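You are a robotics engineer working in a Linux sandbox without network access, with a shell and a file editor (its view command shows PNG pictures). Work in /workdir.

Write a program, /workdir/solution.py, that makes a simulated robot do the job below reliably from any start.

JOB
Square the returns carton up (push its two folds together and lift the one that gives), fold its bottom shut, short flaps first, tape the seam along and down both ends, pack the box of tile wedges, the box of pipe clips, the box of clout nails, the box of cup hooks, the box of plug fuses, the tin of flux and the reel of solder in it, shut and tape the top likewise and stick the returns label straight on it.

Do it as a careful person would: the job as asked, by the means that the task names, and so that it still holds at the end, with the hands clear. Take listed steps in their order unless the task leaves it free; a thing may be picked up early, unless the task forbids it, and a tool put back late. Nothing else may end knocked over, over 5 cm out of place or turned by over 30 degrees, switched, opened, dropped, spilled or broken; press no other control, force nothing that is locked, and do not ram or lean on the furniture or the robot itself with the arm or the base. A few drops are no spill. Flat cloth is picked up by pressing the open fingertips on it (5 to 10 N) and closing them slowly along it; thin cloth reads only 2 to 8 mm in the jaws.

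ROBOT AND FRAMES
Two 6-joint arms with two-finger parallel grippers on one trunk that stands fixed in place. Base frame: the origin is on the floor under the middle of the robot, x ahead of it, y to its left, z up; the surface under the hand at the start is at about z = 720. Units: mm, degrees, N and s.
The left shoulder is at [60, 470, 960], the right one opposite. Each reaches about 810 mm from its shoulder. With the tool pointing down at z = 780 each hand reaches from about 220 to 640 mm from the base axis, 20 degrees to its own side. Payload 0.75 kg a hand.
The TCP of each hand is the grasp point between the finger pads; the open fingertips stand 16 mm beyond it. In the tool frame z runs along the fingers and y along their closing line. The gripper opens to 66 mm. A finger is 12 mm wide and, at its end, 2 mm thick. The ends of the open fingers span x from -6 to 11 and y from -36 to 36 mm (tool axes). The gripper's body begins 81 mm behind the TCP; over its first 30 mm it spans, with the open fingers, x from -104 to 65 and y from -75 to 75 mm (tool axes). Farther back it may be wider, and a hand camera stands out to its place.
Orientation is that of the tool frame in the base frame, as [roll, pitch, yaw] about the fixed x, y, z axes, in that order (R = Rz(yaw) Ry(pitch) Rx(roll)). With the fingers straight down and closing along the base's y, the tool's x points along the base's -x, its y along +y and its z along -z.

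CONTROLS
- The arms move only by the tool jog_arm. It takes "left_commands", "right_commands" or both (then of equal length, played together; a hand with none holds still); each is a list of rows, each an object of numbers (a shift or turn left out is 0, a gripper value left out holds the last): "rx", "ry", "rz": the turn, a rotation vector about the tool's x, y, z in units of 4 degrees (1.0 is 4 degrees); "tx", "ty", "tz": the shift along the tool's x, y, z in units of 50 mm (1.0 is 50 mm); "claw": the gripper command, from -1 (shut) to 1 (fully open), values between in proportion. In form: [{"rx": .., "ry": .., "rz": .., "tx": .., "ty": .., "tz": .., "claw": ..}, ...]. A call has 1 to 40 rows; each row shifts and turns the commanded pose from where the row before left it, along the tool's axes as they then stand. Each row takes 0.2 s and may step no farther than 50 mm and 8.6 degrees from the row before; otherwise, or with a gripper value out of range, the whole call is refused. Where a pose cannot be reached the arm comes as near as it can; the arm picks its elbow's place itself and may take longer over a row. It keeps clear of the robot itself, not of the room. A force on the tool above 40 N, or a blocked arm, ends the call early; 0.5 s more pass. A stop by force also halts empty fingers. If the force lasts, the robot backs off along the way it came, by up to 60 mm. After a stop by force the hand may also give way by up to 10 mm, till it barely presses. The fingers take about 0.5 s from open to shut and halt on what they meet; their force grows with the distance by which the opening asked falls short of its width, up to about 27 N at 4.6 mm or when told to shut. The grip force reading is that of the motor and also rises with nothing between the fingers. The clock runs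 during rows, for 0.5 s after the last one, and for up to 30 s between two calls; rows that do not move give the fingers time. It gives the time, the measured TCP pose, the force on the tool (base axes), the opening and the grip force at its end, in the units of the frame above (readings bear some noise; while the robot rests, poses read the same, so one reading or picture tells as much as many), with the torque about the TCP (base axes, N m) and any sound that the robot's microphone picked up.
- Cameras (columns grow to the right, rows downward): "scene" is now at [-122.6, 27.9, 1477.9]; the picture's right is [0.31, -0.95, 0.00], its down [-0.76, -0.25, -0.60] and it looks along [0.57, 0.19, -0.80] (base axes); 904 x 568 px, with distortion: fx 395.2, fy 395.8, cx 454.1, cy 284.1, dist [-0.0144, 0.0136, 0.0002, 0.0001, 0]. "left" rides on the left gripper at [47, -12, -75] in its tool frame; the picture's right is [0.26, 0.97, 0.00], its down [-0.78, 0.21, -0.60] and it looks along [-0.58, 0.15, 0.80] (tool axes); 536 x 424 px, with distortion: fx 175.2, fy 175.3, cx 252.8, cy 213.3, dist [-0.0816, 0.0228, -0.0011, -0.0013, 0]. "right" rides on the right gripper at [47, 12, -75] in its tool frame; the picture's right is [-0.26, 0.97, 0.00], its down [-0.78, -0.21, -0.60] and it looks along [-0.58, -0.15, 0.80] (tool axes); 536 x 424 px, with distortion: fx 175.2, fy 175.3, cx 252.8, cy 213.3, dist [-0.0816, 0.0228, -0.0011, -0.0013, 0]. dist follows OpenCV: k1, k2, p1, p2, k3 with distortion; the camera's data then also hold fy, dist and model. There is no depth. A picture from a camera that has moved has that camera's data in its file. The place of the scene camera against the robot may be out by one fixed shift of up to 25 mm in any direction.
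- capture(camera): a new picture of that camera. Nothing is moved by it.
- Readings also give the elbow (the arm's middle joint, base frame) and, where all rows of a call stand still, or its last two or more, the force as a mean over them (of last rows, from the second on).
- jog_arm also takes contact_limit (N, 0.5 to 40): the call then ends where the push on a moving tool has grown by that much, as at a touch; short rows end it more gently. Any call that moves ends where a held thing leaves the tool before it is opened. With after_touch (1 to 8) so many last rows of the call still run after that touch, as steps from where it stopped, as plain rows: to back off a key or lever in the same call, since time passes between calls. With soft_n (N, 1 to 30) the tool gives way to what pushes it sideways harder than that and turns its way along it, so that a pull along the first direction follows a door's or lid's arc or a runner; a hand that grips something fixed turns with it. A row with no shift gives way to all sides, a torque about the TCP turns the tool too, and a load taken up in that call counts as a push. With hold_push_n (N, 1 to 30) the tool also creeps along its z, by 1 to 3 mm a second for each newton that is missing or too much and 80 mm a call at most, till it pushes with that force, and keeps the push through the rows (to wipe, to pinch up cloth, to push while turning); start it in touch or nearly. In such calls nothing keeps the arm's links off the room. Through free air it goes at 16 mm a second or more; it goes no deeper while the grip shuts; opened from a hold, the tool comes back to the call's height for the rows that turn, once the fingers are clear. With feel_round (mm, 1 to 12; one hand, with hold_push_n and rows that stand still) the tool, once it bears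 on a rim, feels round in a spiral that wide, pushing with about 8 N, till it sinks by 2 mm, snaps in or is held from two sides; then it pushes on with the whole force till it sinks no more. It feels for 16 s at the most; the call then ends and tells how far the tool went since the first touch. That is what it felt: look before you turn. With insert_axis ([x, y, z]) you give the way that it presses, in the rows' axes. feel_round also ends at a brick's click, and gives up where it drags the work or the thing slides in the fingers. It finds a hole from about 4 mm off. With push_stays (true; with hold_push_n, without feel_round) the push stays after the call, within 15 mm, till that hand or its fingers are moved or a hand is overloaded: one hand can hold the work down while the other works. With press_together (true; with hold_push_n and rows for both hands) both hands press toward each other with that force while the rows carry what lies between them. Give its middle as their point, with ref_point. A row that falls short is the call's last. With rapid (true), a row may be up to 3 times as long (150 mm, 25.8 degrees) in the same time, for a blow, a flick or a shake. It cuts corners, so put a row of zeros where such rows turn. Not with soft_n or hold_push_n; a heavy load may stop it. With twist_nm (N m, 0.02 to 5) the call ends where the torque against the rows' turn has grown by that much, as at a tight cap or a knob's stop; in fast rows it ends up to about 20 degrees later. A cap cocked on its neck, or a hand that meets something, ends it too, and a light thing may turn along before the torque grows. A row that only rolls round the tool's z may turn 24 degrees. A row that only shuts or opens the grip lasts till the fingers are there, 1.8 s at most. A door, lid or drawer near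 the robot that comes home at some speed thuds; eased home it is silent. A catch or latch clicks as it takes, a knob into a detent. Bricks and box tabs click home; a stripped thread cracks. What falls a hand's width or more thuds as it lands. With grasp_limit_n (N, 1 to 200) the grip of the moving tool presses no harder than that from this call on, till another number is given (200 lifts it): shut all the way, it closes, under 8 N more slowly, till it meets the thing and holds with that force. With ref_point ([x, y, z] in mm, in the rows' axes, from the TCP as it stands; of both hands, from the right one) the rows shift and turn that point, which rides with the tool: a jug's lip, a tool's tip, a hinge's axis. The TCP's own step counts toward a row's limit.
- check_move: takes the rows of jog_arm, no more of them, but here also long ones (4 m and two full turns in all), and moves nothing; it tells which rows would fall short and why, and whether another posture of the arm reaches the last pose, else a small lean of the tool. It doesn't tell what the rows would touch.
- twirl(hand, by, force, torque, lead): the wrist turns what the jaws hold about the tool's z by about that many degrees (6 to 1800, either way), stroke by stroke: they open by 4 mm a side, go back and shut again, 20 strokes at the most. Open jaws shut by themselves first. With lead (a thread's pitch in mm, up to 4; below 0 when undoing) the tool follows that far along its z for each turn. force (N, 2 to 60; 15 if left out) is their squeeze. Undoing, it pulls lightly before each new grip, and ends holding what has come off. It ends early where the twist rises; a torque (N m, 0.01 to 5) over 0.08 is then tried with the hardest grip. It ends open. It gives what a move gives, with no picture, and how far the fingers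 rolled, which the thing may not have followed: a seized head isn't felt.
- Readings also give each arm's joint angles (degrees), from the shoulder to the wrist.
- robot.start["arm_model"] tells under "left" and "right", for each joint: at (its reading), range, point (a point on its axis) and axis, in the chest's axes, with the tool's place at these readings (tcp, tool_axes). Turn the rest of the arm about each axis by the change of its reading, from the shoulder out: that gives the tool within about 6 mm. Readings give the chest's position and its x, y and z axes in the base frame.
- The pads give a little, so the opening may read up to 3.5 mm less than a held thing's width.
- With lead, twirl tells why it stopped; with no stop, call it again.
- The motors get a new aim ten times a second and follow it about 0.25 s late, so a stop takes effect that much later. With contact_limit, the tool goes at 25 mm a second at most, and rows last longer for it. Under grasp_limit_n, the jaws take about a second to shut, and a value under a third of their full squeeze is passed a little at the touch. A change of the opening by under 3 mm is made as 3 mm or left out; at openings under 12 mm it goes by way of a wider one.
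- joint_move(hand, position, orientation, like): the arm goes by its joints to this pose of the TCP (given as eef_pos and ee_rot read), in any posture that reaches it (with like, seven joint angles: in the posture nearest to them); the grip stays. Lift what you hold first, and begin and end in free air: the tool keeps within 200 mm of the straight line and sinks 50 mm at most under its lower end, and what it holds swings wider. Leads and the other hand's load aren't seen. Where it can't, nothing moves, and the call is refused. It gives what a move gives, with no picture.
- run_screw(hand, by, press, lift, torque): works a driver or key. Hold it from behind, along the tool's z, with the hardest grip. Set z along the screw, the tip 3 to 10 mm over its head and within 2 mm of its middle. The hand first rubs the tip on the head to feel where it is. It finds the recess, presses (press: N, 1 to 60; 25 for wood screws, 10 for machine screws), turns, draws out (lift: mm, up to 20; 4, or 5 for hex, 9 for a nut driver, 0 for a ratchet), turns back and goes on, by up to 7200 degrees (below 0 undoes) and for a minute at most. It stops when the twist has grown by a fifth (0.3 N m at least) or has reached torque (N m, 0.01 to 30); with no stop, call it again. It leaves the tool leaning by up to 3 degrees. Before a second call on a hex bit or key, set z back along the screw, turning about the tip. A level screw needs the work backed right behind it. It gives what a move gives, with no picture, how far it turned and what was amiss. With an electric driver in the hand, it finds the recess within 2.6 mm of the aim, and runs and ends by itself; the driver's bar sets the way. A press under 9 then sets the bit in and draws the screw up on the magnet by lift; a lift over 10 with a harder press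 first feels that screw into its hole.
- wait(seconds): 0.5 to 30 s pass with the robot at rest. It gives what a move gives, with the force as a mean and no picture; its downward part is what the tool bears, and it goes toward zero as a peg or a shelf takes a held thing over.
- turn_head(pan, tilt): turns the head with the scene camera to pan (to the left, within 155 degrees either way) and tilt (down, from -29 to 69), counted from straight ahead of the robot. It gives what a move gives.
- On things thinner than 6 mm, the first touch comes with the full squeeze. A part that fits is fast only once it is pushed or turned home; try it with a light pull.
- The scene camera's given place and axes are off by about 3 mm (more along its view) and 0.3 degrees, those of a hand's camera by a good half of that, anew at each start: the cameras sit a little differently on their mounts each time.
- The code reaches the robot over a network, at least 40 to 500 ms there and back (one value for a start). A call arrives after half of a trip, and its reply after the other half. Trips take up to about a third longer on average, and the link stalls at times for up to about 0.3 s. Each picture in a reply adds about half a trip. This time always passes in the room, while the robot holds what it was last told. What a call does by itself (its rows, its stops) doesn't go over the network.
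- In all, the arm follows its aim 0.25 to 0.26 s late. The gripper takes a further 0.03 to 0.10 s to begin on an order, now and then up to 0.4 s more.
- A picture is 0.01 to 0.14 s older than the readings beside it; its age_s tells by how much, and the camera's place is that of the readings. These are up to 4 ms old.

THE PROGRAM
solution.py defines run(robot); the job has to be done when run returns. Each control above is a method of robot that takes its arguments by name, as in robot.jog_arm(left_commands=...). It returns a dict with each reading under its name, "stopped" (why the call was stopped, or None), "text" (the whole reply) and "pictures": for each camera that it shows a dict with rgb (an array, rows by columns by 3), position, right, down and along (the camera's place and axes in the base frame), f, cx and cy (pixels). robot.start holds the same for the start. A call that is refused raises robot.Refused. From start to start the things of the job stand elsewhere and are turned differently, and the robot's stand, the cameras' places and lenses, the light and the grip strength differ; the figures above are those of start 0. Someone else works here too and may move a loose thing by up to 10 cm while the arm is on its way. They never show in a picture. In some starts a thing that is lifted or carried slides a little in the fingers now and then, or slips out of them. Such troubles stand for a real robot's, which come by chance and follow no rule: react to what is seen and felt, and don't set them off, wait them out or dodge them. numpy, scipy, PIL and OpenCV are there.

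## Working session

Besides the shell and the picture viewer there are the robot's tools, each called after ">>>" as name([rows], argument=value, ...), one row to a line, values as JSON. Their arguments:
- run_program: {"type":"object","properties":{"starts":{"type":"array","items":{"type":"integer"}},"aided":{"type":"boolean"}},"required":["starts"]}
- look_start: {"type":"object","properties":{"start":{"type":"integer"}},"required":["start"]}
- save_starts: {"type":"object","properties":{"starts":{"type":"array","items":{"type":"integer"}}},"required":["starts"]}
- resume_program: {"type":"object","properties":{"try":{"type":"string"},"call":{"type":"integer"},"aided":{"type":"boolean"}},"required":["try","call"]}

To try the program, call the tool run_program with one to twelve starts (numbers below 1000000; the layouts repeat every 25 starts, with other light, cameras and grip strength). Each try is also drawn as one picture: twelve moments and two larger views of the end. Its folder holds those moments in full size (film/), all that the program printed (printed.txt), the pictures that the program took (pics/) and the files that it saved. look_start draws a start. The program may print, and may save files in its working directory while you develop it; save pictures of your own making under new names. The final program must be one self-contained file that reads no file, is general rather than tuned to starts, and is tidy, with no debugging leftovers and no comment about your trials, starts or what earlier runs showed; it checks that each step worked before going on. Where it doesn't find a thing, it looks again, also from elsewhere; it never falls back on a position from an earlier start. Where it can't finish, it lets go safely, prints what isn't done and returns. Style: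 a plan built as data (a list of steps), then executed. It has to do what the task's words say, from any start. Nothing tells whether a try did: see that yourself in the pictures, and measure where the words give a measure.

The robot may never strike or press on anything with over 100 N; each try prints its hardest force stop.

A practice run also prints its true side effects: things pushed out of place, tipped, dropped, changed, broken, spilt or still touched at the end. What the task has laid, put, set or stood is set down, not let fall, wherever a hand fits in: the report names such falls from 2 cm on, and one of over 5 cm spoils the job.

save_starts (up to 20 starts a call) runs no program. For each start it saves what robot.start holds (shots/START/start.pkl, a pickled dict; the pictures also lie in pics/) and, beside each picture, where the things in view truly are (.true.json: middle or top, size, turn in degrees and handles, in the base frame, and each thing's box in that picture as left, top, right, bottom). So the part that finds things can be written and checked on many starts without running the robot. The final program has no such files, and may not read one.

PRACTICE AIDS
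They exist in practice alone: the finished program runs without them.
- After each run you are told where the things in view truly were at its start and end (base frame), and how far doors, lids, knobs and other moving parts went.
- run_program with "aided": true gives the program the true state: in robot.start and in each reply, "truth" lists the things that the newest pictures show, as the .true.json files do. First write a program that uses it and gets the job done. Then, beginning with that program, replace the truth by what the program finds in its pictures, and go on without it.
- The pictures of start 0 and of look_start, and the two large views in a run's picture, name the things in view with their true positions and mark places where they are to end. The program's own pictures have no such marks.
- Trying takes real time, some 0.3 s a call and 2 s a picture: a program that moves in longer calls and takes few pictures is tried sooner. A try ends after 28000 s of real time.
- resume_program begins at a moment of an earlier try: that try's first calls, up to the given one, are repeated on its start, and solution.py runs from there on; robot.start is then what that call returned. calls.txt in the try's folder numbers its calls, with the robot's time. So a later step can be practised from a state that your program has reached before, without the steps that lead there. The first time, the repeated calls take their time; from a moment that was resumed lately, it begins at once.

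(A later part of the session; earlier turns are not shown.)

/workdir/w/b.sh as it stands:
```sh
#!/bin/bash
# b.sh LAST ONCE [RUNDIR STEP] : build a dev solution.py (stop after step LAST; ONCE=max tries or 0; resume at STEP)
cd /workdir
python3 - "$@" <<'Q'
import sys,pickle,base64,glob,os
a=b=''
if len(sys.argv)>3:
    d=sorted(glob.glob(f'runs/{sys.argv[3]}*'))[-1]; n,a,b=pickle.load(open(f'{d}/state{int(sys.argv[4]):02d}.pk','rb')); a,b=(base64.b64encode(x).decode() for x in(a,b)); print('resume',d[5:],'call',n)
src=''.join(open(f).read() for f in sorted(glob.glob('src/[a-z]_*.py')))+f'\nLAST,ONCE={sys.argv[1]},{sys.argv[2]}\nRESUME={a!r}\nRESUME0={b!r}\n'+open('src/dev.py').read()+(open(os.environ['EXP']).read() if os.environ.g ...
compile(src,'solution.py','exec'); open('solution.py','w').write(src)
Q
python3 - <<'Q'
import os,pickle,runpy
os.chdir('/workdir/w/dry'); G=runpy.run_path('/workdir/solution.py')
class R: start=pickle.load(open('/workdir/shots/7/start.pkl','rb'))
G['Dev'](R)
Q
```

```bash
cd /workdir; sed -n '310,345p' runs/107_start174/log.txt | grep -E "C [0-9]|start_tape|end_tape|bear" | cut -c1-130; python3 w/z.py 107:174 4 300 330 275,-20,930 259 264 321 367
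```

```text
   [264s] C 416,5,856 y163 t90 bbf=90 btf=-1 bw=92 lbf=92
281 start_tape R 533,-112,1047 e -2,3,-3 r2 F 9,2,-4 w22
282 start_tape R 528,-111,1049 e 0,3,-2 r2 F 11,2,-3 w22
283 start_tape R 523,-110,1050 e 0,2,-1 r2 F 11,2,-4 w23
284 start_tape R 517,-110,1050 e 0,1,-2 r2 F 11,2,-4 w23 heard:rip
287 start_tape R 387,-62,1090 e -1,0,-5 r1 F 3,3,2 w24 heard:rip SHORT row 14short by 6.0 mm and 2.0 degrees) heard:rip, rip
293 end_tape R 125,13,985 e 26,-3,2 r4 F 1,0,1 w22 heard:rip, rip, rip, rip, rip heard:rip
294 bear R 130,9,983 e 25,-4,0 r5 F -1,4,-2 w22
295 bear R 137,6,984 e 24,-5,1 r5 F -1,5,-2 w22
296 bear R 145,3,985 e 24,-5,2 r4 F -1,5,-4 w22
301 bear R 154,-2,965 e 25,-8,-2 r4 F -2,5,-4 w25 heard:rip
(300, 1200, 3)
```

View /workdir/w/m.jpg

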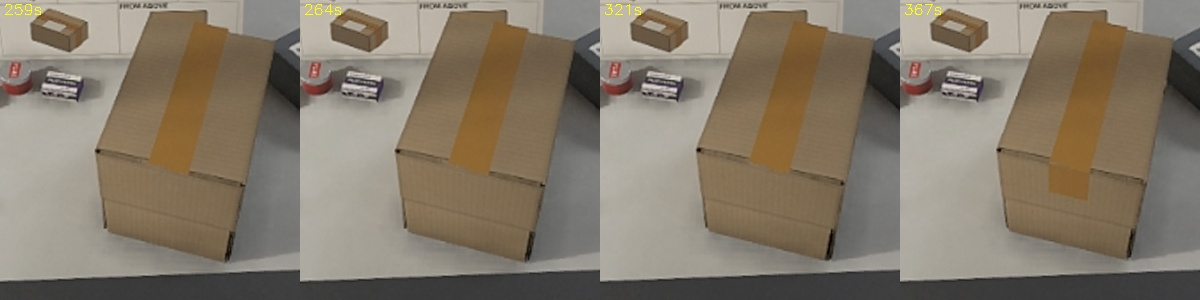

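```bash
cd /workdir; export OMP_NUM_THREADS=1 OPENBLAS_NUM_THREADS=1; (python3 w/off.py "range(0,25,2)" > /tmp/o1.txt 2>&1 &  python3 w/off.py "range(1,25,2)" > /tmp/o2.txt 2>&1; wait); cat /tmp/o1.txt /tmp/o2.txt | cut -c1-170 | tail -30; w/b.sh 20 0
```

```text
2 T4l1.8 K(0,15,11) !3:3.1 !6:5.5 p0l2.7 p1l4.4 p2l2.4 p3l2.8 p4l2.5 p5l1.9 p6l2.3 drawr1.1 L-38 !17:5.6  | 850s 70pics cpu16
0 T4l3.4 K(30,0,-11) !6:5.5 p0l3.0 p1l3.4 p2l2.3 p3l2.7 p4l2.4 p5l1.9 p6l2.4 drawr1.1 L-38 !17:5.6  | 872s 71pics cpu19
4 T2l2.0 T0l1.8 T1l2.9 T4l5.5 K(-15,15,-2) !6:5.5 p0l2.5 p1l3.2 p2l1.9 p3l2.5 p4l3.9 p5l2.0 p6l2.4 drawr1.1 L-38 !17:5.6  | 907s 76pics cpu22
6 T5l1.6 K(15,0,-6) !6:5.5 p0l4.6 p1l3.7 p2l2.1 p3l2.6 p4l2.8 p5l1.8 p6l2.4 drawr1.1 L-38 !17:5.6  | 841s 70pics cpu19
8 T5l2.4 T6r2.5 !3:2.8 !6:5.5 p0l3.0 p1l3.4 p2l2.3 p3l2.8 p4r3.1 p5l2.0 p6r1.9 drawr1.1 L-38 !17:5.6  | 845s 72pics cpu20
10 T1l2.0 T6r2.2 !6:5.5 p0l3.2 p1l3.1 p2l2.3 p3l2.6 p4l5.9 p5l2.0 p6r2.0 drawr1.1 L-38 !17:5.6  | 855s 72pics cpu24
12 T1l2.2 T3l2.0 !6:5.6 p0l2.9 p1l2.6 p2l2.2 p3l2.3 D4 p4l3.1 p5l2.0 p6l2.6 drawl1.3 L-38 !17:5.6  | 853s 73pics cpu16
14 T2l1.8 T1l3.4 T6l3.3 K(15,0,-1) !6:5.5 p0l3.3 p1l2.9 p2l2.1 p3l2.7 p4l2.6 p5l1.9 p6l2.5 drawr1.1 L-38 !17:5.6  | 873s 74pics cpu23
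16 T0l1.9 D4 !3:3.4 !6:6.4 p0l2.4 p1l3.0 p2l2.4 p3l2.4 p4l2.9 p5l2.1 p6l2.6 drawl1.3 L-38 !17:5.6  | 837s 71pics cpu13
18 T5l3.6 !3:3.2 !6:5.8 p0l2.8 p1l3.7 p2l2.0 p3l2.3 p4l2.9 p5l1.9 p6l2.2 drawl1.3 L-38 !17:5.6  | 822s 70pics cpu14
20 K(15,0,0) !6:5.5 p0l3.0 p1l3.3 p2l2.0 p3l2.7 p4l3.0 p5l2.1 p6l2.9 drawr1.1 L-38 !17:5.6  | 825s 68pics cpu17
22 T1l2.2 !6:5.5 p0l4.4 p1l3.0 p2l2.0 p3l2.8 p4l2.9 p5l1.9 p6l2.6 drawr1.1 L-38 !17:5.6  | 819s 70pics cpu15
24 T2l2.3 T0l3.9 T1l7.6 K(-15,75,12) !6:5.5 p0l2.5 p1l5.9 p2l2.1 p3l3.5 p4l4.2 p5l2.3 p6l2.4 drawr1.1 L-38 !17:5.6  | 903s 74pics cpu23
1 T5l1.9 D2 K(0,75,0) !6:5.5 p0l4.3 p1l4.3 p2r2.6 p3l2.4 p4l3.1 p5l2.0 p6l2.4 drawr1.1 L-38 !17:5.6  | 866s 71pics cpu21
3 T0l2.2 T1l1.9 T5l3.5 K(15,45,-10) !3:2.6 !6:5.5 p0l2.8 p1l3.3 p2l2.1 p3l3.0 p4l3.0 p5l2.0 p6l2.7 drawr1.1 L-38 !17:5.6  | 890s 74pics cpu22
5 T1l2.2 T4l2.6 !3:2.7 !6:5.5 D0 p0l3.5 p1l3.4 p2l2.3 p3l2.7 p4l3.1 p5l1.9 p6l2.5 drawr1.1 L-38 !17:5.6  | 867s 73pics cpu20
7 T1l2.1 T4r3.4 !3:2.7 !6:5.5 p0l2.9 p1l3.4 p2l2.5 p3l4.2 p4r3.0 p5l3.2 p6l2.3 drawr1.1 L-38 !17:5.6  | 854s 72pics cpu22
9 K(0,0,4) !6:5.5 p0l3.0 p1l4.2 p2l2.7 p3l2.7 p4l2.9 p5l2.7 p6l2.3 drawr1.1 L-38 !17:5.6  | 833s 68pics cpu16
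11 T0l1.8 !6:5.5 p0l2.4 p1l4.1 p2l3.9 p3l2.6 p4l2.9 p5l2.0 p6l2.5 drawr1.1 L-38 !17:5.6  | 832s 70pics cpu17
13 T0l1.7 !3:3.4 !6:5.5 p0l2.5 p1l3.3 p2l2.9 p3l3.2 p4l2.9 p5l2.0 p6r3.3 drawr1.1 L-38 !17:5.6  | 842s 70pics cpu22
15 T1l2.2 T4l2.7 !3:2.9 !6:5.6 p0l3.1 p1l3.0 p2l2.1 p3l2.6 p4l2.9 p5l2.7 p6r3.4 drawl1.4 L-38 !17:5.6  | 855s 72pics cpu19
17 T2l1.9 !6:5.5 p0l2.8 p1l3.3 p2l1.9 p3l2.8 p4l3.5 p5l2.1 p6l3.0 drawr1.2 L-38 !17:5.6  | 826s 70pics cpu17
19 T3l2.1 T4l2.3 D1 K(75,75,-16) !6:5.5 p0l2.7 p1l6.0 p2l2.6 p3l2.4 p4l2.9 p5l2.0 p6l3.1 drawr1.1 L-38 !17:5.6  | 897s 73pics cpu23
21 T6l1.7 K(30,45,-9) !6:5.5 p0l2.9 p1l3.8 p2l2.6 p3l2.8 p4l3.4 p5l2.1 p6l2.3 drawr1.1 L-38 !17:5.6  | 843s 70pics cpu15
23 T2l1.6 K(0,45,0) !6:5.5 p0l3.1 p1l4.1 p2l1.9 p3l2.6 p4l3.0 p5l1.9 p6l3.4 drawr1.1 L-38 !17:5.6  | 844s 70pics cpu14
```

>>> run_program(starts=[191,185,176,177,178,179,180,181,182,183,184,199], aided=true)

```text
start 191: the program ran to its end; ended at 885 s after 267 calls; force stops 1, the hardest at 40 N; side effects: none; picture: runs/111_start191/film.png
truly, at the start (base frame, mm): box of tile wedges middle [465.0, 189.0, 738.0], turned 95.0 degrees; returns carton inside top [440.0, -3.0, 808.0], turned -103.0 degrees; box of pipe clips middle [465.0, 291.0, 737.0], turned 89.0 degrees; box of clout nails middle [584.0, 360.0, 736.0], turned -86.0 degrees; box of cup hooks middle [390.0, 379.0, 734.0], turned -78.0 degrees; box of plug fuses middle [668.0, 128.0, 731.0], turned 16.0 degrees; tin of flux middle [565.0, 212.0, 737.0], turned 64.0 degrees; reel of solder middle [665.0, 318.0, 734.0], turned 141.0 degrees; returns label middle [688.0, -267.0, 795.0], turned -99.0 degrees; returns carton front bottom flap middle [392.0, 8.0, 722.0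], turned to 0.0 degrees (shut 90.0, open 0.0); returns carton left bottom flap middle [403.0, 41.0, 729.0], turned to 0.0 degrees (shut 90.0, open 0.0); returns carton back bottom flap middle [355.0, -158.0, 732.0], turned to 0.0 degrees (shut 90.0, open 0.0); returns carton left wall middle [491.0, 22.0, 729.0], turned to 2.0 degrees (shut 90.0, open 0.0); returns carton back wall middle [447.0, -179.0, 732.0], turned to 178.0 degrees (shut 90.0, open 0.0); returns carton left top flap middle [579.0, 2.0, 729.0], turned to 0.0 degrees (shut 90.0, open 0.0); returns carton front top flap middle [575.0, -33.0, 722.0], turned to 0.0 degrees (shut 90.0, open 0.0)
truly, at the end (base frame, mm): box of tile wedges middle [485.0, 385.0, 738.0], turned 169.0 degrees; returns carton inside top [466.0, 182.0, 728.0], turned -7.0 degrees; box of pipe clips middle [465.0, 309.0, 737.0], turned 83.0 degrees; box of clout nails middle [584.0, 360.0, 736.0], turned -86.0 degrees; box of cup hooks middle [390.0, 379.0, 734.0], turned -78.0 degrees; box of plug fuses middle [633.0, 270.0, 731.0], turned 7.0 degrees; tin of flux middle [576.0, 283.0, 737.0], turned 41.0 degrees; reel of solder middle [665.0, 319.0, 734.0], turned 140.0 degrees; returns label middle [688.0, -267.0, 795.0], turned -99.0 degrees; returns carton left top flap middle [346.0, 197.0, 863.0], turned to -0.0 degrees (shut 90.0, open 0.0); returns carton front top flap middle [472.0, 228.0, 840.0], turned to 67.6 degrees (shut 90.0, open 0.0); returns carton left wall middle [346.0, 197.0, 773.0], turned to 89.2 degrees (shut 90.0, open 0.0); returns carton left bottom flap middle [389.0, 192.0, 726.0], turned to 89.8 degrees (shut 90.0, open 0.0); returns carton front bottom flap middle [471.0, 225.0, 722.0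], turned to 90.1 degrees (shut 90.0, open 0.0); returns carton back top flap middle [456.0, 94.0, 866.0], turned to -1.3 degrees (shut 90.0, open 0.0); red tape gun middle [613.0, -434.0, 749.0], turned -3.0 degrees
truly, parts that move: returns carton front bottom flap turns from 90 (shut) to 0 (open) degrees: 0 at the start, -1.8 to 90.3 on the way, 90.1 at the end; returns carton left bottom flap turns from 90 (shut) to 0 (open) degrees: 0 at the start, 0 to 141.5 on the way, 89.8 at the end; returns carton back bottom flap turns from 90 (shut) to 0 (open) degrees: 0 at the start, -4.6 to 90.3 on the way, 89.8 at the end; returns carton left wall turns from 90 (shut) to 0 (open) degrees: 2 at the start, 2 to 135 on the way, 89.2 at the end; returns carton back wall turns from 90 (shut) to 0 (open) degrees: 178 at the start, 45 to 178 on the way, 90.8 at the end; returns carton left top flap turns from 90 (shut) to 0 (open) degrees: 0 at the start, 0 to 0 on the way, -0 at the end; returns carton front top flap turns from 90 (shut) to 0 (open) degrees: 0 at the start, 0 to 123.9 on the way, 67.6 at the end; returns carton back top flap turns from 90 (shut) to 0 (open) degrees: 0 at the start, -1.3 to 5 on the way, -1.3 at the end
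clear the working room: the grip has missed the box of tile wedges
turn the carton over: stopped in row 5 (right hand): the force on the tool passed its limit at 40 N (the readings are from after the stop); the commanded pose is now the measured one
turn the carton over: the carton does not stand where it should
turn the carton over: the carton does not look as it should
turn the carton over: the carton does not look as it should
turn the carton over: the carton does not look as it should
FAILED at 7

start 185: the program ran to its end; ended at 960 s after 441 calls; force stops 0; side effects: none; picture: runs/111_start185/film.png
truly, at the start (base frame, mm): returns carton middle [338.0, -8.0, 722.0], turned -86.0 degrees; box of tile wedges middle [307.0, 243.0, 738.0], turned -95.0 degrees; returns carton inside top [294.0, -11.0, 808.0], turned -86.0 degrees; box of pipe clips middle [432.0, 203.0, 737.0], turned 48.0 degrees; box of clout nails middle [536.0, 195.0, 736.0], turned -7.0 degrees; box of cup hooks middle [483.0, 312.0, 734.0], turned 109.0 degrees; box of plug fuses middle [530.0, 86.0, 731.0], turned -154.0 degrees; tin of flux middle [564.0, 305.0, 737.0], turned -2.0 degrees; reel of solder middle [528.0, -105.0, 734.0], turned -30.0 degrees; returns label middle [668.0, -308.0, 795.0], turned -93.0 degrees; returns carton back wall middle [349.0, -177.0, 732.0], turned to 178.0 degrees (shut 90.0, open 0.0); returns carton back bottom flap middle [256.0, -183.0, 732.0], turned to 0.0 degrees (shut 90.0, open 0.0); returns carton back top flap middle [443.0, -171.0, 732.0], turned to 0.0 degrees (shut 90.0, open 0.0); returns carton left wall middle [336.0, 27.0, 729.0], turned to 2.0 degrees (shut 90.0, open 0.0); returns carton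 front bottom flap middle [245.0, -14.0, 722.0], turned to 0.0 degrees (shut 90.0, open 0.0); returns carton front top flap middle [432.0, -2.0, 722.0], turned to 0.0 degrees (shut 90.0, open 0.0)
truly, at the end (base frame, mm): box of tile wedges middle [307.0, 243.0, 738.0], turned -95.0 degrees; returns carton inside top [294.0, -11.0, 808.0], turned -86.0 degrees; box of pipe clips middle [379.0, 324.0, 737.0], turned -24.0 degrees; box of clout nails middle [536.0, 195.0, 736.0], turned -7.0 degrees; box of cup hooks middle [483.0, 312.0, 734.0], turned 109.0 degrees; box of plug fuses middle [530.0, 86.0, 731.0], turned -154.0 degrees; tin of flux middle [564.0, 305.0, 737.0], turned -2.0 degrees; reel of solder middle [593.0, -344.0, 746.0], turned -78.0 degrees; returns label middle [668.0, -308.0, 795.0], turned -93.0 degrees; red tape gun middle [432.0, -483.0, 749.0], turned 15.0 degrees; returns carton right bottom flap middle [262.0, -218.0, 725.0], turned to -0.0 degrees (shut 90.0, open 0.0); returns carton right wall middle [352.0, -213.0, 725.0], turned to 2.0 degrees (shut 90.0, open 0.0); returns carton back bottom flap middle [256.0, -183.0, 732.0], turned to 0.0 degrees (shut 90.0, open 0.0); returns carton back wall middle [349.0, -177.0, 732.0], turned to 178.0 degrees (shut 90.0, open 0.0)
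truly, parts that move: returns carton back wall turns from 90 (shut) to 0 (open) degrees: 178 at the start, 178 to 178 on the way, 178 at the end; returns carton back bottom flap turns from 90 (shut) to 0 (open) degrees: 0 at the start, 0 to 0 on the way, 0 at the end; returns carton back top flap turns from 90 (shut) to 0 (open) degrees: 0 at the start, 0 to 0 on the way, 0 at the end; returns carton left wall turns from 90 (shut) to 0 (open) degrees: 2 at the start, 2 to 2 on the way, 2 at the end; returns carton front bottom flap turns from 90 (shut) to 0 (open) degrees: 0 at the start, 0 to 0 on the way, 0 at the end; returns carton front top flap turns from 90 (shut) to 0 (open) degrees: 0 at the start, 0 to 0 on the way, 0 at the end; returns carton left bottom flap turns from 90 (shut) to 0 (open) degrees: 0 at the start, 0 to 0 on the way, 0 at the end; returns carton left top flap turns from 90 (shut) to 0 (open) degrees: 0 at the start, 0 to 0 on the way, 0 at the end
clear the working room: the reel of solder is nowhere to be seen
clear the working room: the reel of solder is nowhere to be seen
clear the working room: the reel of solder is nowhere to be seen
clear the working room: the reel of solder is nowhere to be seen
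clear the working room: the reel of solder is nowhere to be seen
clear the working room: the reel of solder is nowhere to be seen
clear the working room: the reel of solder is nowhere to be seen
clear the working room: the reel of solder is nowhere to be seen
clear the working room: the reel of solder is nowhere to be seen
clear the working room: the reel of solder is nowhere to be seen
FAILED at 1

start 176: the program ran to its end; ended at 1345 s after 454 calls; force stops 0; side effects: none; picture: runs/111_start176/film.png
truly, at the start (base frame, mm): returns carton middle [350.0, -133.0, 722.0], turned -90.0 degrees; box of tile wedges middle [618.0, 193.0, 738.0], turned 79.0 degrees; returns carton inside top [305.0, -133.0, 808.0], turned -90.0 degrees; box of pipe clips middle [267.0, 169.0, 737.0], turned 97.0 degrees; box of clout nails middle [582.0, -34.0, 736.0], turned 42.0 degrees; box of cup hooks middle [373.0, 196.0, 734.0], turned 40.0 degrees; box of plug fuses middle [477.0, 251.0, 731.0], turned -128.0 degrees; tin of flux middle [318.0, 57.0, 737.0], turned 131.0 degrees; reel of solder middle [390.0, 280.0, 734.0], turned -3.0 degrees; returns label middle [676.0, -369.0, 795.0], turned -117.0 degrees; returns carton back top flap middle [444.0, -302.0, 732.0], turned to 0.0 degrees (shut 90.0, open 0.0); returns carton front top flap middle [443.0, -132.0, 722.0], turned to 0.0 degrees (shut 90.0, open 0.0); returns carton left top flap middle [439.0, -97.0, 729.0], turned to 0.0 degrees (shut 90.0, open 0.0); returns carton back wall middle [351.0, -303.0, 732.0], turned to 178.0 degrees (shut 90.0, open 0.0); returns carton left wall middle [349.0, -98.0, 729.0], turned to 2.0 degrees (shut 90.0, open 0.0); returns carton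 back bottom flap middle [257.0, -303.0, 732.0], turned to 0.0 degrees (shut 90.0, open 0.0)
truly, at the end (base frame, mm): returns carton middle [455.0, 21.0, 772.0], turned -28.0 degrees; reel of solder middle [432.0, -26.0, 771.0], turned 2.0 degrees; returns label middle [398.0, -95.0, 825.0], turned -118.0 degrees; red tape gun middle [411.0, -492.0, 749.0], turned 24.0 degrees; returns carton back wall middle [377.0, -134.0, 772.0], turned to 91.1 degrees (shut 90.0, open 0.0); returns carton back top flap middle [397.0, -95.0, 823.0], turned to 90.1 degrees (shut 90.0, open 0.0)
truly, parts that move: returns carton back top flap turns from 90 (shut) to 0 (open) degrees: 0 at the start, -0.7 to 90.3 on the way, 90.1 at the end; returns carton front top flap turns from 90 (shut) to 0 (open) degrees: 0 at the start, -0.2 to 90.3 on the way, 90.2 at the end; returns carton left top flap turns from 90 (shut) to 0 (open) degrees: 0 at the start, 0 to 139.2 on the way, 89.9 at the end; returns carton back wall turns from 90 (shut) to 0 (open) degrees: 178 at the start, 45 to 178 on the way, 91.1 at the end; returns carton left wall turns from 90 (shut) to 0 (open) degrees: 2 at the start, 2 to 135 on the way, 88.9 at the end; returns carton back bottom flap turns from 90 (shut) to 0 (open) degrees: 0 at the start, -4.6 to 90.3 on the way, 90 at the end; returns carton left bottom flap turns from 90 (shut) to 0 (open) degrees: 0 at the start, 0 to 150.4 on the way, 89.7 at the end; returns carton front bottom flap turns from 90 (shut) to 0 (open) degrees: 0 at the start, -1.5 to 90.3 on the way, 90 at the end
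pack the box of clout nails: stopped in row 5 (right hand): the held thing left the tool; the commanded pose is now the measured one
done

start 177: the program ran to its end; ended at 1329 s after 437 calls; force stops 0; side effects: none; picture: runs/111_start177/film.png
truly, at the start (base frame, mm): returns carton middle [398.0, 6.0, 722.0], turned -113.0 degrees; box of tile wedges middle [542.0, 327.0, 738.0], turned 3.0 degrees; returns carton inside top [357.0, 23.0, 808.0], turned -113.0 degrees; box of pipe clips middle [308.0, 270.0, 737.0], turned 152.0 degrees; box of clout nails middle [574.0, 237.0, 736.0], turned -168.0 degrees; box of cup hooks middle [286.0, 372.0, 734.0], turned -157.0 degrees; box of plug fuses middle [406.0, 217.0, 731.0], turned -111.0 degrees; tin of flux middle [549.0, 415.0, 737.0], turned -80.0 degrees; reel of solder middle [417.0, 332.0, 734.0], turned 102.0 degrees; returns label middle [713.0, -268.0, 795.0], turned -61.0 degrees; returns carton back wall middle [330.0, -150.0, 732.0], turned to 178.0 degrees (shut 90.0, open 0.0); returns carton left wall middle [412.0, 38.0, 729.0], turned to 2.0 degrees (shut 90.0, open 0.0); returns carton front bottom flap middle [312.0, 43.0, 722.0], turned to 0.0 degrees (shut 90.0, open 0.0); returns carton back bottom flap middle [244.0, -113.0, 732.0], turned to 0.0 degrees (shut 90.0, open 0.0); returns carton left bottom flap middle [329.0, 74.0, 729.0], turned to 0.0 degrees (shut 90.0, open 0.0); returns carton front top flap middle [484.0, -32.0, 722.0], turned to 0.0 degrees (shut 90.0, open 0.0)
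truly, at the end (base frame, mm): returns carton middle [454.0, 24.0, 772.0], turned -28.0 degrees; reel of solder middle [435.0, -26.0, 767.0], turned 91.0 degrees; returns label middle [393.0, -88.0, 825.0], turned -118.0 degrees; red tape gun middle [414.0, -430.0, 749.0], turned 7.0 degrees; returns carton back wall middle [377.0, -131.0, 772.0], turned to 91.4 degrees (shut 90.0, open 0.0)
truly, parts that move: returns carton back wall turns from 90 (shut) to 0 (open) degrees: 178 at the start, 45 to 178 on the way, 91.4 at the end; returns carton left wall turns from 90 (shut) to 0 (open) degrees: 2 at the start, 2 to 135 on the way, 88.6 at the end; returns carton front bottom flap turns from 90 (shut) to 0 (open) degrees: 0 at the start, -1.5 to 90.3 on the way, 90 at the end; returns carton back bottom flap turns from 90 (shut) to 0 (open) degrees: 0 at the start, -6.9 to 90.3 on the way, 90 at the end; returns carton left bottom flap turns from 90 (shut) to 0 (open) degrees: 0 at the start, 0 to 148.1 on the way, 89.7 at the end; returns carton front top flap turns from 90 (shut) to 0 (open) degrees: 0 at the start, 0 to 90.3 on the way, 90.2 at the end; returns carton back top flap turns from 90 (shut) to 0 (open) degrees: 0 at the start, -0.9 to 90.3 on the way, 90 at the end; returns carton left top flap turns from 90 (shut) to 0 (open) degrees: 0 at the start, 0 to 139.6 on the way, 90 at the end
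lay the flat carton where it can open: the flat carton does not lie where it can be opened
done

start 178: the program ran to its end; ended at 2011 s after 623 calls; force stops 1, the hardest at 40 N; side effects: none; picture: runs/111_start178/film.png
truly, at the start (base frame, mm): returns carton middle [363.0, -121.0, 722.0], turned -68.0 degrees; box of tile wedges middle [449.0, 102.0, 738.0], turned -177.0 degrees; returns carton inside top [321.0, -137.0, 808.0], turned -68.0 degrees; box of pipe clips middle [293.0, 108.0, 737.0], turned -24.0 degrees; box of clout nails middle [421.0, 309.0, 736.0], turned 18.0 degrees; box of cup hooks middle [321.0, 268.0, 734.0], turned -118.0 degrees; box of plug fuses middle [561.0, 236.0, 731.0], turned -153.0 degrees; tin of flux middle [541.0, -3.0, 737.0], turned -17.0 degrees; reel of solder middle [554.0, 100.0, 734.0], turned -3.0 degrees; returns label middle [716.0, -377.0, 795.0], turned -93.0 degrees; returns carton back wall middle [426.0, -278.0, 732.0], turned to 178.0 degrees (shut 90.0, open 0.0); returns carton back bottom flap middle [339.0, -313.0, 732.0], turned to 0.0 degrees (shut 90.0, open 0.0); returns carton front bottom flap middle [276.0, -156.0, 722.0], turned to 0.0 degrees (shut 90.0, open 0.0); returns carton left wall middle [350.0, -88.0, 729.0], turned to 2.0 degrees (shut 90.0, open 0.0); returns carton left bottom flap middle [266.0, -122.0, 729.0], turned to 0.0 degrees (shut 90.0, open 0.0); returns carton back top flap middle [513.0, -243.0, 732.0], turned to 0.0 degrees (shut 90.0, open 0.0)
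truly, at the end (base frame, mm): returns carton middle [459.0, 9.0, 772.0], turned -26.0 degrees; reel of solder middle [441.0, -37.0, 767.0], turned 3.0 degrees; returns label middle [405.0, -112.0, 825.0], turned -116.0 degrees; red tape gun middle [469.0, -478.0, 749.0], turned 20.0 degrees; returns carton back wall middle [382.0, -147.0, 772.0], turned to 89.6 degrees (shut 90.0, open 0.0); returns carton back top flap middle [401.0, -108.0, 823.0], turned to 90.1 degrees (shut 90.0, open 0.0)
truly, parts that move: returns carton back wall turns from 90 (shut) to 0 (open) degrees: 178 at the start, 46.2 to 178 on the way, 89.6 at the end; returns carton back bottom flap turns from 90 (shut) to 0 (open) degrees: 0 at the start, -2.6 to 90.3 on the way, 90 at the end; returns carton front bottom flap turns from 90 (shut) to 0 (open) degrees: 0 at the start, -1.5 to 90.4 on the way, 90 at the end; returns carton left wall turns from 90 (shut) to 0 (open) degrees: 2 at the start, 2 to 133.8 on the way, 90.4 at the end; returns carton left bottom flap turns from 90 (shut) to 0 (open) degrees: 0 at the start, 0 to 141 on the way, 89.7 at the end; returns carton back top flap turns from 90 (shut) to 0 (open) degrees: 0 at the start, -1 to 90.3 on the way, 90.1 at the end; returns carton left top flap turns from 90 (shut) to 0 (open) degrees: 0 at the start, 0 to 134.7 on the way, 90 at the end; returns carton front top flap turns from 90 (shut) to 0 (open) degrees: 0 at the start, 0 to 90.3 on the way, 90.2 at the end
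tape the bottom: the tape does not cover the seam
tape the bottom: stopped in row 1 (right hand): the force on the tool passed its limit at 40 N (the readings are from after the stop); the commanded pose is now the measured one
tape the top: the tape does not run down the near end
tape the top: stopped in row 9 (right hand): the held thing left the tool; the commanded pose is now the measured one
done

start 179: the program ran to its end; ended at 1374 s after 463 calls; force stops 0; side effects: none; picture: runs/111_start179/film.png
truly, at the start (base frame, mm): returns carton middle [417.0, 23.0, 722.0], turned -87.0 degrees; box of tile wedges middle [434.0, 237.0, 738.0], turned 15.0 degrees; returns carton inside top [372.0, 20.0, 808.0], turned -87.0 degrees; box of pipe clips middle [242.0, 204.0, 737.0], turned -85.0 degrees; box of clout nails middle [574.0, 207.0, 736.0], turned -58.0 degrees; box of cup hooks middle [289.0, 371.0, 734.0], turned -17.0 degrees; box of plug fuses middle [609.0, 60.0, 731.0], turned 175.0 degrees; tin of flux middle [596.0, 372.0, 737.0], turned -129.0 degrees; reel of solder middle [403.0, 365.0, 734.0], turned 169.0 degrees; returns label middle [677.0, -321.0, 795.0], turned -55.0 degrees; returns carton front bottom flap middle [323.0, 18.0, 722.0], turned to 0.0 degrees (shut 90.0, open 0.0); returns carton back bottom flap middle [332.0, -152.0, 732.0], turned to 0.0 degrees (shut 90.0, open 0.0); returns carton left bottom flap middle [325.0, 53.0, 729.0], turned to 0.0 degrees (shut 90.0, open 0.0); returns carton back wall middle [426.0, -147.0, 732.0], turned to 178.0 degrees (shut 90.0, open 0.0); returns carton left wall middle [415.0, 58.0, 729.0], turned to 2.0 degrees (shut 90.0, open 0.0); returns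 carton front top flap middle [511.0, 28.0, 722.0], turned to 0.0 degrees (shut 90.0, open 0.0)
truly, at the end (base frame, mm): returns carton middle [457.0, 17.0, 772.0], turned -28.0 degrees; reel of solder middle [440.0, -27.0, 767.0], turned 158.0 degrees; returns label middle [404.0, -99.0, 825.0], turned -116.0 degrees; red tape gun middle [420.0, -359.0, 749.0], turned 30.0 degrees; returns carton back wall middle [380.0, -138.0, 772.0], turned to 91.5 degrees (shut 90.0, open 0.0); returns carton back top flap middle [400.0, -100.0, 823.0], turned to 90.1 degrees (shut 90.0, open 0.0)
truly, parts that move: returns carton front bottom flap turns from 90 (shut) to 0 (open) degrees: 0 at the start, -1.5 to 90.3 on the way, 90 at the end; returns carton back bottom flap turns from 90 (shut) to 0 (open) degrees: 0 at the start, -6.5 to 90.3 on the way, 90 at the end; returns carton left bottom flap turns from 90 (shut) to 0 (open) degrees: 0 at the start, 0 to 147.1 on the way, 89.7 at the end; returns carton back wall turns from 90 (shut) to 0 (open) degrees: 178 at the start, 45 to 178 on the way, 91.5 at the end; returns carton left wall turns from 90 (shut) to 0 (open) degrees: 2 at the start, 2 to 135 on the way, 88.5 at the end; returns carton front top flap turns from 90 (shut) to 0 (open) degrees: 0 at the start, 0 to 90.3 on the way, 90.2 at the end; returns carton left top flap turns from 90 (shut) to 0 (open) degrees: 0 at the start, 0 to 140.1 on the way, 90 at the end; returns carton back top flap turns from 90 (shut) to 0 (open) degrees: 0 at the start, -0.2 to 90.3 on the way, 90.1 at the end
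done

start 180: the program ran to its end; ended at 1384 s after 438 calls; force stops 0; side effects: none; picture: runs/111_start180/film.png
truly, at the start (base frame, mm): returns carton middle [400.0, -37.0, 722.0], turned -97.0 degrees; box of tile wedges middle [615.0, 43.0, 738.0], turned -129.0 degrees; returns carton inside top [356.0, -32.0, 808.0], turned -97.0 degrees; box of pipe clips middle [320.0, 167.0, 737.0], turned -139.0 degrees; box of clout nails middle [586.0, 309.0, 736.0], turned 122.0 degrees; box of cup hooks middle [317.0, 308.0, 734.0], turned -72.0 degrees; box of plug fuses middle [472.0, 145.0, 731.0], turned 38.0 degrees; tin of flux middle [469.0, 293.0, 737.0], turned 11.0 degrees; reel of solder middle [569.0, 188.0, 734.0], turned 49.0 degrees; returns label middle [695.0, -368.0, 795.0], turned -98.0 degrees; returns carton left bottom flap middle [315.0, 9.0, 729.0], turned to 0.0 degrees (shut 90.0, open 0.0); returns carton left wall middle [404.0, -3.0, 729.0], turned to 2.0 degrees (shut 90.0, open 0.0); returns carton back bottom flap middle [286.0, -194.0, 732.0], turned to 0.0 degrees (shut 90.0, open 0.0); returns carton back wall middle [379.0, -206.0, 732.0], turned to 178.0 degrees (shut 90.0, open 0.0); returns carton front bottom flap middle [307.0, -26.0, 722.0], turned to 0.0 degrees (shut 90.0, open 0.0); returns carton left top flap middle [494.0, -14.0, 729.0], turned to 0.0 degrees (shut 90.0, open 0.0)
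truly, at the end (base frame, mm): returns carton middle [450.0, 19.0, 772.0], turned -28.0 degrees; reel of solder middle [429.0, -26.0, 767.0], turned 49.0 degrees; returns label middle [393.0, -93.0, 825.0], turned -118.0 degrees; red tape gun middle [472.0, -487.0, 749.0], turned 8.0 degrees; returns carton back wall middle [374.0, -137.0, 772.0], turned to 92.1 degrees (shut 90.0, open 0.0); returns carton back top flap middle [394.0, -99.0, 823.0], turned to 90.1 degrees (shut 90.0, open 0.0)
truly, parts that move: returns carton left bottom flap turns from 90 (shut) to 0 (open) degrees: 0 at the start, 0 to 147.8 on the way, 89.7 at the end; returns carton left wall turns from 90 (shut) to 0 (open) degrees: 2 at the start, 2 to 135 on the way, 87.9 at the end; returns carton back bottom flap turns from 90 (shut) to 0 (open) degrees: 0 at the start, -2.6 to 90.3 on the way, 90 at the end; returns carton back wall turns from 90 (shut) to 0 (open) degrees: 178 at the start, 45 to 178 on the way, 92.1 at the end; returns carton front bottom flap turns from 90 (shut) to 0 (open) degrees: 0 at the start, -1.5 to 90.3 on the way, 90 at the end; returns carton left top flap turns from 90 (shut) to 0 (open) degrees: 0 at the start, 0 to 142.3 on the way, 90 at the end; returns carton back top flap turns from 90 (shut) to 0 (open) degrees: 0 at the start, -0.5 to 90.3 on the way, 90.1 at the end; returns carton front top flap turns from 90 (shut) to 0 (open) degrees: 0 at the start, 0 to 90.3 on the way, 90.2 at the end
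done

start 181: the program ran to its end; ended at 1276 s after 420 calls; force stops 0; side effects: none; picture: runs/111_start181/film.png
truly, at the start (base frame, mm): returns carton middle [345.0, -14.0, 722.0], turned -77.0 degrees; box of tile wedges middle [584.0, 88.0, 738.0], turned -154.0 degrees; returns carton inside top [302.0, -23.0, 808.0], turned -77.0 degrees; box of pipe clips middle [259.0, 320.0, 737.0], turned 113.0 degrees; box of clout nails middle [599.0, 366.0, 736.0], turned -23.0 degrees; box of cup hooks middle [328.0, 235.0, 734.0], turned 177.0 degrees; box of plug fuses middle [609.0, 182.0, 731.0], turned -41.0 degrees; tin of flux middle [491.0, 168.0, 737.0], turned -167.0 degrees; reel of solder middle [365.0, 347.0, 734.0], turned -87.0 degrees; returns label middle [640.0, -264.0, 795.0], turned -83.0 degrees; returns carton left wall middle [337.0, 21.0, 729.0], turned to 2.0 degrees (shut 90.0, open 0.0); returns carton front bottom flap middle [254.0, -34.0, 722.0], turned to 0.0 degrees (shut 90.0, open 0.0); returns carton left bottom flap middle [250.0, 1.0, 729.0], turned to 0.0 degrees (shut 90.0, open 0.0); returns carton back wall middle [383.0, -179.0, 732.0], turned to 178.0 degrees (shut 90.0, open 0.0); returns carton front top flap middle [437.0, 7.0, 722.0], turned to 0.0 degrees (shut 90.0, open 0.0); returns carton left top flap middle [425.0, 40.0, 729.0], turned to 0.0 degrees (shut 90.0, open 0.0)
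truly, at the end (base frame, mm): returns carton middle [446.0, 18.0, 772.0], turned -28.0 degrees; reel of solder middle [429.0, -25.0, 767.0], turned -105.0 degrees; returns label middle [388.0, -94.0, 825.0], turned -118.0 degrees; red tape gun middle [426.0, -429.0, 749.0], turned 13.0 degrees; returns carton back wall middle [369.0, -137.0, 772.0], turned to 92.1 degrees (shut 90.0, open 0.0); returns carton back top flap middle [390.0, -99.0, 823.0], turned to 89.9 degrees (shut 90.0, open 0.0)
truly, parts that move: returns carton left wall turns from 90 (shut) to 0 (open) degrees: 2 at the start, 2 to 135 on the way, 87.9 at the end; returns carton front bottom flap turns from 90 (shut) to 0 (open) degrees: 0 at the start, -1.5 to 90.3 on the way, 90 at the end; returns carton left bottom flap turns from 90 (shut) to 0 (open) degrees: 0 at the start, 0 to 147.7 on the way, 89.7 at the end; returns carton back wall turns from 90 (shut) to 0 (open) degrees: 178 at the start, 45 to 178 on the way, 92.1 at the end; returns carton front top flap turns from 90 (shut) to 0 (open) degrees: 0 at the start, 0 to 90.3 on the way, 90.2 at the end; returns carton left top flap turns from 90 (shut) to 0 (open) degrees: 0 at the start, 0 to 142 on the way, 90 at the end; returns carton back bottom flap turns from 90 (shut) to 0 (open) degrees: 0 at the start, -5.7 to 90.3 on the way, 90 at the end; returns carton back top flap turns from 90 (shut) to 0 (open) degrees: 0 at the start, -0.4 to 90.3 on the way, 89.9 at the end
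done

start 182: the program ran to its end; ended at 1415 s after 450 calls; force stops 0; side effects: none; picture: runs/111_start182/film.png
truly, at the start (base frame, mm): returns carton middle [390.0, -75.0, 722.0], turned -90.0 degrees; box of tile wedges middle [391.0, 173.0, 738.0], turned -16.0 degrees; returns carton inside top [345.0, -75.0, 808.0], turned -90.0 degrees; box of pipe clips middle [247.0, 144.0, 737.0], turned -10.0 degrees; box of clout nails middle [556.0, 247.0, 736.0], turned 45.0 degrees; box of cup hooks middle [244.0, 295.0, 734.0], turned -54.0 degrees; box of plug fuses middle [572.0, -89.0, 731.0], turned -177.0 degrees; tin of flux middle [621.0, 72.0, 737.0], turned -66.0 degrees; reel of solder middle [452.0, 312.0, 734.0], turned -78.0 degrees; returns label middle [615.0, -395.0, 795.0], turned -90.0 degrees; returns carton back wall middle [390.0, -245.0, 732.0], turned to 178.0 degrees (shut 90.0, open 0.0); returns carton back bottom flap middle [296.0, -245.0, 732.0], turned to 0.0 degrees (shut 90.0, open 0.0); returns carton back top flap middle [484.0, -245.0, 732.0], turned to 0.0 degrees (shut 90.0, open 0.0); returns carton left wall middle [390.0, -40.0, 729.0], turned to 2.0 degrees (shut 90.0, open 0.0); returns carton front bottom flap middle [296.0, -75.0, 722.0], turned to 0.0 degrees (shut 90.0, open 0.0); returns carton left top flap middle [480.0, -40.0, 729.0], turned to 0.0 degrees (shut 90.0, open 0.0)
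truly, at the end (base frame, mm): returns carton middle [458.0, 20.0, 772.0], turned -28.0 degrees; reel of solder middle [437.0, -25.0, 771.0], turned -89.0 degrees; returns label middle [407.0, -99.0, 825.0], turned -117.0 degrees; red tape gun middle [429.0, -522.0, 749.0], turned 7.0 degrees; returns carton back wall middle [381.0, -136.0, 772.0], turned to 91.3 degrees (shut 90.0, open 0.0); returns carton back top flap middle [401.0, -98.0, 823.0], turned to 90.1 degrees (shut 90.0, open 0.0)
truly, parts that move: returns carton back wall turns from 90 (shut) to 0 (open) degrees: 178 at the start, 45 to 178 on the way, 91.3 at the end; returns carton back bottom flap turns from 90 (shut) to 0 (open) degrees: 0 at the start, -3.3 to 90.3 on the way, 90 at the end; returns carton back top flap turns from 90 (shut) to 0 (open) degrees: 0 at the start, -0.1 to 90.3 on the way, 90.1 at the end; returns carton left wall turns from 90 (shut) to 0 (open) degrees: 2 at the start, 2 to 135 on the way, 88.7 at the end; returns carton front bottom flap turns from 90 (shut) to 0 (open) degrees: 0 at the start, -1.5 to 90.3 on the way, 90 at the end; returns carton left top flap turns from 90 (shut) to 0 (open) degrees: 0 at the start, 0 to 140.3 on the way, 90 at the end; returns carton left bottom flap turns from 90 (shut) to 0 (open) degrees: 0 at the start, 0 to 142.7 on the way, 89.7 at the end; returns carton front top flap turns from 90 (shut) to 0 (open) degrees: 0 at the start, 0 to 90.3 on the way, 90.2 at the end
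clear the working room: the grip has missed the box of plug fuses
pack the box of pipe clips: stopped in row 5 (left hand): the held thing left the tool; the commanded pose is now the measured one
done

start 183: the program ran to its end; ended at 1396 s after 494 calls; force stops 0; side effects: none; picture: runs/111_start183/film.png
truly, at the start (base frame, mm): returns carton middle [372.0, -97.0, 722.0], turned -91.0 degrees; box of tile wedges middle [443.0, 284.0, 738.0], turned -164.0 degrees; returns carton inside top [328.0, -97.0, 808.0], turned -91.0 degrees; box of pipe clips middle [435.0, 168.0, 737.0], turned -147.0 degrees; box of clout nails middle [336.0, 195.0, 736.0], turned -84.0 degrees; box of cup hooks middle [266.0, 287.0, 734.0], turned 89.0 degrees; box of plug fuses middle [567.0, -187.0, 731.0], turned 175.0 degrees; tin of flux middle [539.0, 73.0, 737.0], turned 153.0 degrees; reel of solder middle [558.0, -84.0, 734.0], turned -64.0 degrees; returns label middle [670.0, -415.0, 795.0], turned -82.0 degrees; returns carton back wall middle [370.0, -267.0, 732.0], turned to 178.0 degrees (shut 90.0, open 0.0); returns carton left wall middle [373.0, -62.0, 729.0], turned to 2.0 degrees (shut 90.0, open 0.0); returns carton back top flap middle [464.0, -269.0, 732.0], turned to 0.0 degrees (shut 90.0, open 0.0); returns carton back bottom flap middle [276.0, -266.0, 732.0], turned to 0.0 degrees (shut 90.0, open 0.0); returns carton front top flap middle [466.0, -99.0, 722.0], turned to 0.0 degrees (shut 90.0, open 0.0); returns carton front bottom flap middle [278.0, -96.0, 722.0], turned to 0.0 degrees (shut 90.0, open 0.0)
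truly, at the end (base frame, mm): returns carton middle [450.0, 19.0, 772.0], turned -28.0 degrees; tin of flux middle [393.0, -101.0, 774.0], turned 164.0 degrees; returns label middle [393.0, -97.0, 825.0], turned -118.0 degrees; red tape gun middle [401.0, -519.0, 749.0], turned -7.0 degrees; returns carton back wall middle [372.0, -136.0, 772.0], turned to 91.4 degrees (shut 90.0, open 0.0); returns carton back top flap middle [392.0, -98.0, 823.0], turned to 90.1 degrees (shut 90.0, open 0.0)
truly, parts that move: returns carton back wall turns from 90 (shut) to 0 (open) degrees: 178 at the start, 45 to 178 on the way, 91.4 at the end; returns carton left wall turns from 90 (shut) to 0 (open) degrees: 2 at the start, 2 to 93.9 on the way, 88.6 at the end; returns carton back top flap turns from 90 (shut) to 0 (open) degrees: 0 at the start, -0.8 to 90.3 on the way, 90.1 at the end; returns carton back bottom flap turns from 90 (shut) to 0 (open) degrees: 0 at the start, -2.6 to 90.3 on the way, 90 at the end; returns carton front top flap turns from 90 (shut) to 0 (open) degrees: 0 at the start, 0 to 90.3 on the way, 90.2 at the end; returns carton front bottom flap turns from 90 (shut) to 0 (open) degrees: 0 at the start, -1.5 to 90.3 on the way, 90 at the end; returns carton left bottom flap turns from 90 (shut) to 0 (open) degrees: 0 at the start, 0 to 146.8 on the way, 89.7 at the end; returns carton left top flap turns from 90 (shut) to 0 (open) degrees: 0 at the start, 0 to 139.9 on the way, 89.9 at the end
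done

start 184: the program ran to its end; ended at 1291 s after 398 calls; force stops 0; side effects: none; picture: runs/111_start184/film.png
truly, at the start (base frame, mm): returns carton middle [361.0, -6.0, 722.0], turned -98.0 degrees; box of tile wedges middle [408.0, 237.0, 738.0], turned -137.0 degrees; returns carton inside top [317.0, 0.0, 808.0], turned -98.0 degrees; box of pipe clips middle [299.0, 252.0, 737.0], turned -57.0 degrees; box of clout nails middle [656.0, 333.0, 736.0], turned -6.0 degrees; box of cup hooks middle [319.0, 357.0, 734.0], turned -81.0 degrees; box of plug fuses middle [549.0, 282.0, 731.0], turned 19.0 degrees; tin of flux middle [631.0, 163.0, 737.0], turned -97.0 degrees; reel of solder middle [519.0, 387.0, 734.0], turned 105.0 degrees; returns label middle [714.0, -248.0, 795.0], turned -80.0 degrees; returns carton left bottom flap middle [277.0, 41.0, 729.0], turned to 0.0 degrees (shut 90.0, open 0.0); returns carton front bottom flap middle [268.0, 7.0, 722.0], turned to 0.0 degrees (shut 90.0, open 0.0); returns carton left wall middle [366.0, 29.0, 729.0], turned to 2.0 degrees (shut 90.0, open 0.0); returns carton back bottom flap middle [245.0, -161.0, 732.0], turned to 0.0 degrees (shut 90.0, open 0.0); returns carton back wall middle [338.0, -174.0, 732.0], turned to 178.0 degrees (shut 90.0, open 0.0); returns carton left top flap middle [455.0, 17.0, 729.0], turned to 0.0 degrees (shut 90.0, open 0.0)
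truly, at the end (base frame, mm): returns carton middle [450.0, 19.0, 772.0], turned -28.0 degrees; reel of solder middle [428.0, -24.0, 767.0], turned 87.0 degrees; returns label middle [390.0, -95.0, 825.0], turned -119.0 degrees; red tape gun middle [464.0, -418.0, 749.0], turned 1.0 degrees; returns carton back wall middle [372.0, -136.0, 772.0], turned to 91.9 degrees (shut 90.0, open 0.0); returns carton back top flap middle [392.0, -98.0, 823.0], turned to 90.1 degrees (shut 90.0, open 0.0)
truly, parts that move: returns carton left bottom flap turns from 90 (shut) to 0 (open) degrees: 0 at the start, 0 to 148.3 on the way, 89.7 at the end; returns carton front bottom flap turns from 90 (shut) to 0 (open) degrees: 0 at the start, -1.5 to 90.3 on the way, 90 at the end; returns carton left wall turns from 90 (shut) to 0 (open) degrees: 2 at the start, 2 to 135 on the way, 88.1 at the end; returns carton back bottom flap turns from 90 (shut) to 0 (open) degrees: 0 at the start, -6 to 90.3 on the way, 90 at the end; returns carton back wall turns from 90 (shut) to 0 (open) degrees: 178 at the start, 45 to 178 on the way, 91.9 at the end; returns carton left top flap turns from 90 (shut) to 0 (open) degrees: 0 at the start, 0 to 141.6 on the way, 90 at the end; returns carton back top flap turns from 90 (shut) to 0 (open) degrees: 0 at the start, -1.7 to 90.3 on the way, 90.1 at the end; returns carton front top flap turns from 90 (shut) to 0 (open) degrees: 0 at the start, -0.5 to 90.3 on the way, 90.2 at the end
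done

start 199: the program ran to its end; ended at 958 s after 391 calls; force stops 0; side effects: none; picture: runs/111_start199/film.png
truly, at the start (base frame, mm): box of tile wedges middle [571.0, 1.0, 738.0], turned 155.0 degrees; returns carton inside top [327.0, -23.0, 808.0], turned -103.0 degrees; box of pipe clips middle [235.0, 214.0, 737.0], turned -99.0 degrees; box of clout nails middle [431.0, 156.0, 736.0], turned 48.0 degrees; box of cup hooks middle [240.0, 308.0, 734.0], turned -21.0 degrees; box of plug fuses middle [569.0, 111.0, 731.0], turned -104.0 degrees; tin of flux middle [587.0, 187.0, 737.0], turned 177.0 degrees; reel of solder middle [549.0, 264.0, 734.0], turned 111.0 degrees; returns label middle [548.0, -317.0, 795.0], turned -58.0 degrees; returns carton left bottom flap middle [290.0, 21.0, 729.0], turned to 0.0 degrees (shut 90.0, open 0.0); returns carton back bottom flap middle [242.0, -178.0, 732.0], turned to 0.0 degrees (shut 90.0, open 0.0); returns carton front bottom flap middle [279.0, -13.0, 722.0], turned to 0.0 degrees (shut 90.0, open 0.0); returns carton left wall middle [378.0, 1.0, 729.0], turned to 2.0 degrees (shut 90.0, open 0.0); returns carton back wall middle [334.0, -199.0, 732.0], turned to 178.0 degrees (shut 90.0, open 0.0); returns carton left top flap middle [466.0, -18.0, 729.0], turned to 0.0 degrees (shut 90.0, open 0.0); returns carton back top flap middle [425.0, -219.0, 732.0], turned to 0.0 degrees (shut 90.0, open 0.0)
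truly, at the end (base frame, mm): returns carton middle [370.0, -33.0, 722.0], turned -103.0 degrees; box of tile wedges middle [364.0, 275.0, 738.0], turned 148.0 degrees; returns carton inside top [327.0, -23.0, 808.0], turned -103.0 degrees; box of pipe clips middle [235.0, 214.0, 737.0], turned -99.0 degrees; box of clout nails middle [455.0, 311.0, 736.0], turned -23.0 degrees; box of cup hooks middle [240.0, 308.0, 734.0], turned -21.0 degrees; box of plug fuses middle [479.0, 242.0, 731.0], turned -104.0 degrees; tin of flux middle [587.0, 187.0, 737.0], turned 177.0 degrees; reel of solder middle [549.0, 264.0, 734.0], turned 111.0 degrees; returns label middle [548.0, -317.0, 795.0], turned -58.0 degrees; red tape gun middle [350.0, -501.0, 749.0], turned 2.0 degrees; returns carton right wall middle [326.0, -233.0, 725.0], turned to 2.0 degrees (shut 90.0, open 0.0); returns carton back wall middle [334.0, -199.0, 732.0], turned to 178.0 degrees (shut 90.0, open 0.0); returns carton back top flap middle [425.0, -219.0, 732.0], turned to 0.0 degrees (shut 90.0, open 0.0); returns carton right bottom flap middle [238.0, -214.0, 725.0], turned to -0.0 degrees (shut 90.0, open 0.0); label feeder middle [570.0, -303.0, 757.0], turned -58.0 degrees
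truly, parts that move: returns carton left bottom flap turns from 90 (shut) to 0 (open) degrees: 0 at the start, 0 to 0 on the way, 0 at the end; returns carton back bottom flap turns from 90 (shut) to 0 (open) degrees: 0 at the start, 0 to 0 on the way, 0 at the end; returns carton front bottom flap turns from 90 (shut) to 0 (open) degrees: 0 at the start, 0 to 0 on the way, 0 at the end; returns carton left wall turns from 90 (shut) to 0 (open) degrees: 2 at the start, 2 to 2 on the way, 2 at the end; returns carton back wall turns from 90 (shut) to 0 (open) degrees: 178 at the start, 178 to 178 on the way, 178 at the end; returns carton left top flap turns from 90 (shut) to 0 (open) degrees: 0 at the start, 0 to 0 on the way, 0 at the end; returns carton back top flap turns from 90 (shut) to 0 (open) degrees: 0 at the start, 0 to 0 on the way, 0 at the end; returns carton front top flap turns from 90 (shut) to 0 (open) degrees: 0 at the start, 0 to 0 on the way, 0 at the end
clear the working room: the box of plug fuses is nowhere to be seen
clear the working room: the box of plug fuses is nowhere to be seen
clear the working room: the box of plug fuses is nowhere to be seen
clear the working room: the box of plug fuses is nowhere to be seen
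clear the working room: the box of plug fuses is nowhere to be seen
clear the working room: the box of plug fuses is nowhere to be seen
clear the working room: the box of plug fuses is nowhere to be seen
clear the working room: the box of plug fuses is nowhere to be seen
clear the working room: the box of plug fuses is nowhere to be seen
clear the working room: the box of plug fuses is nowhere to be seen
FAILED at 1
```

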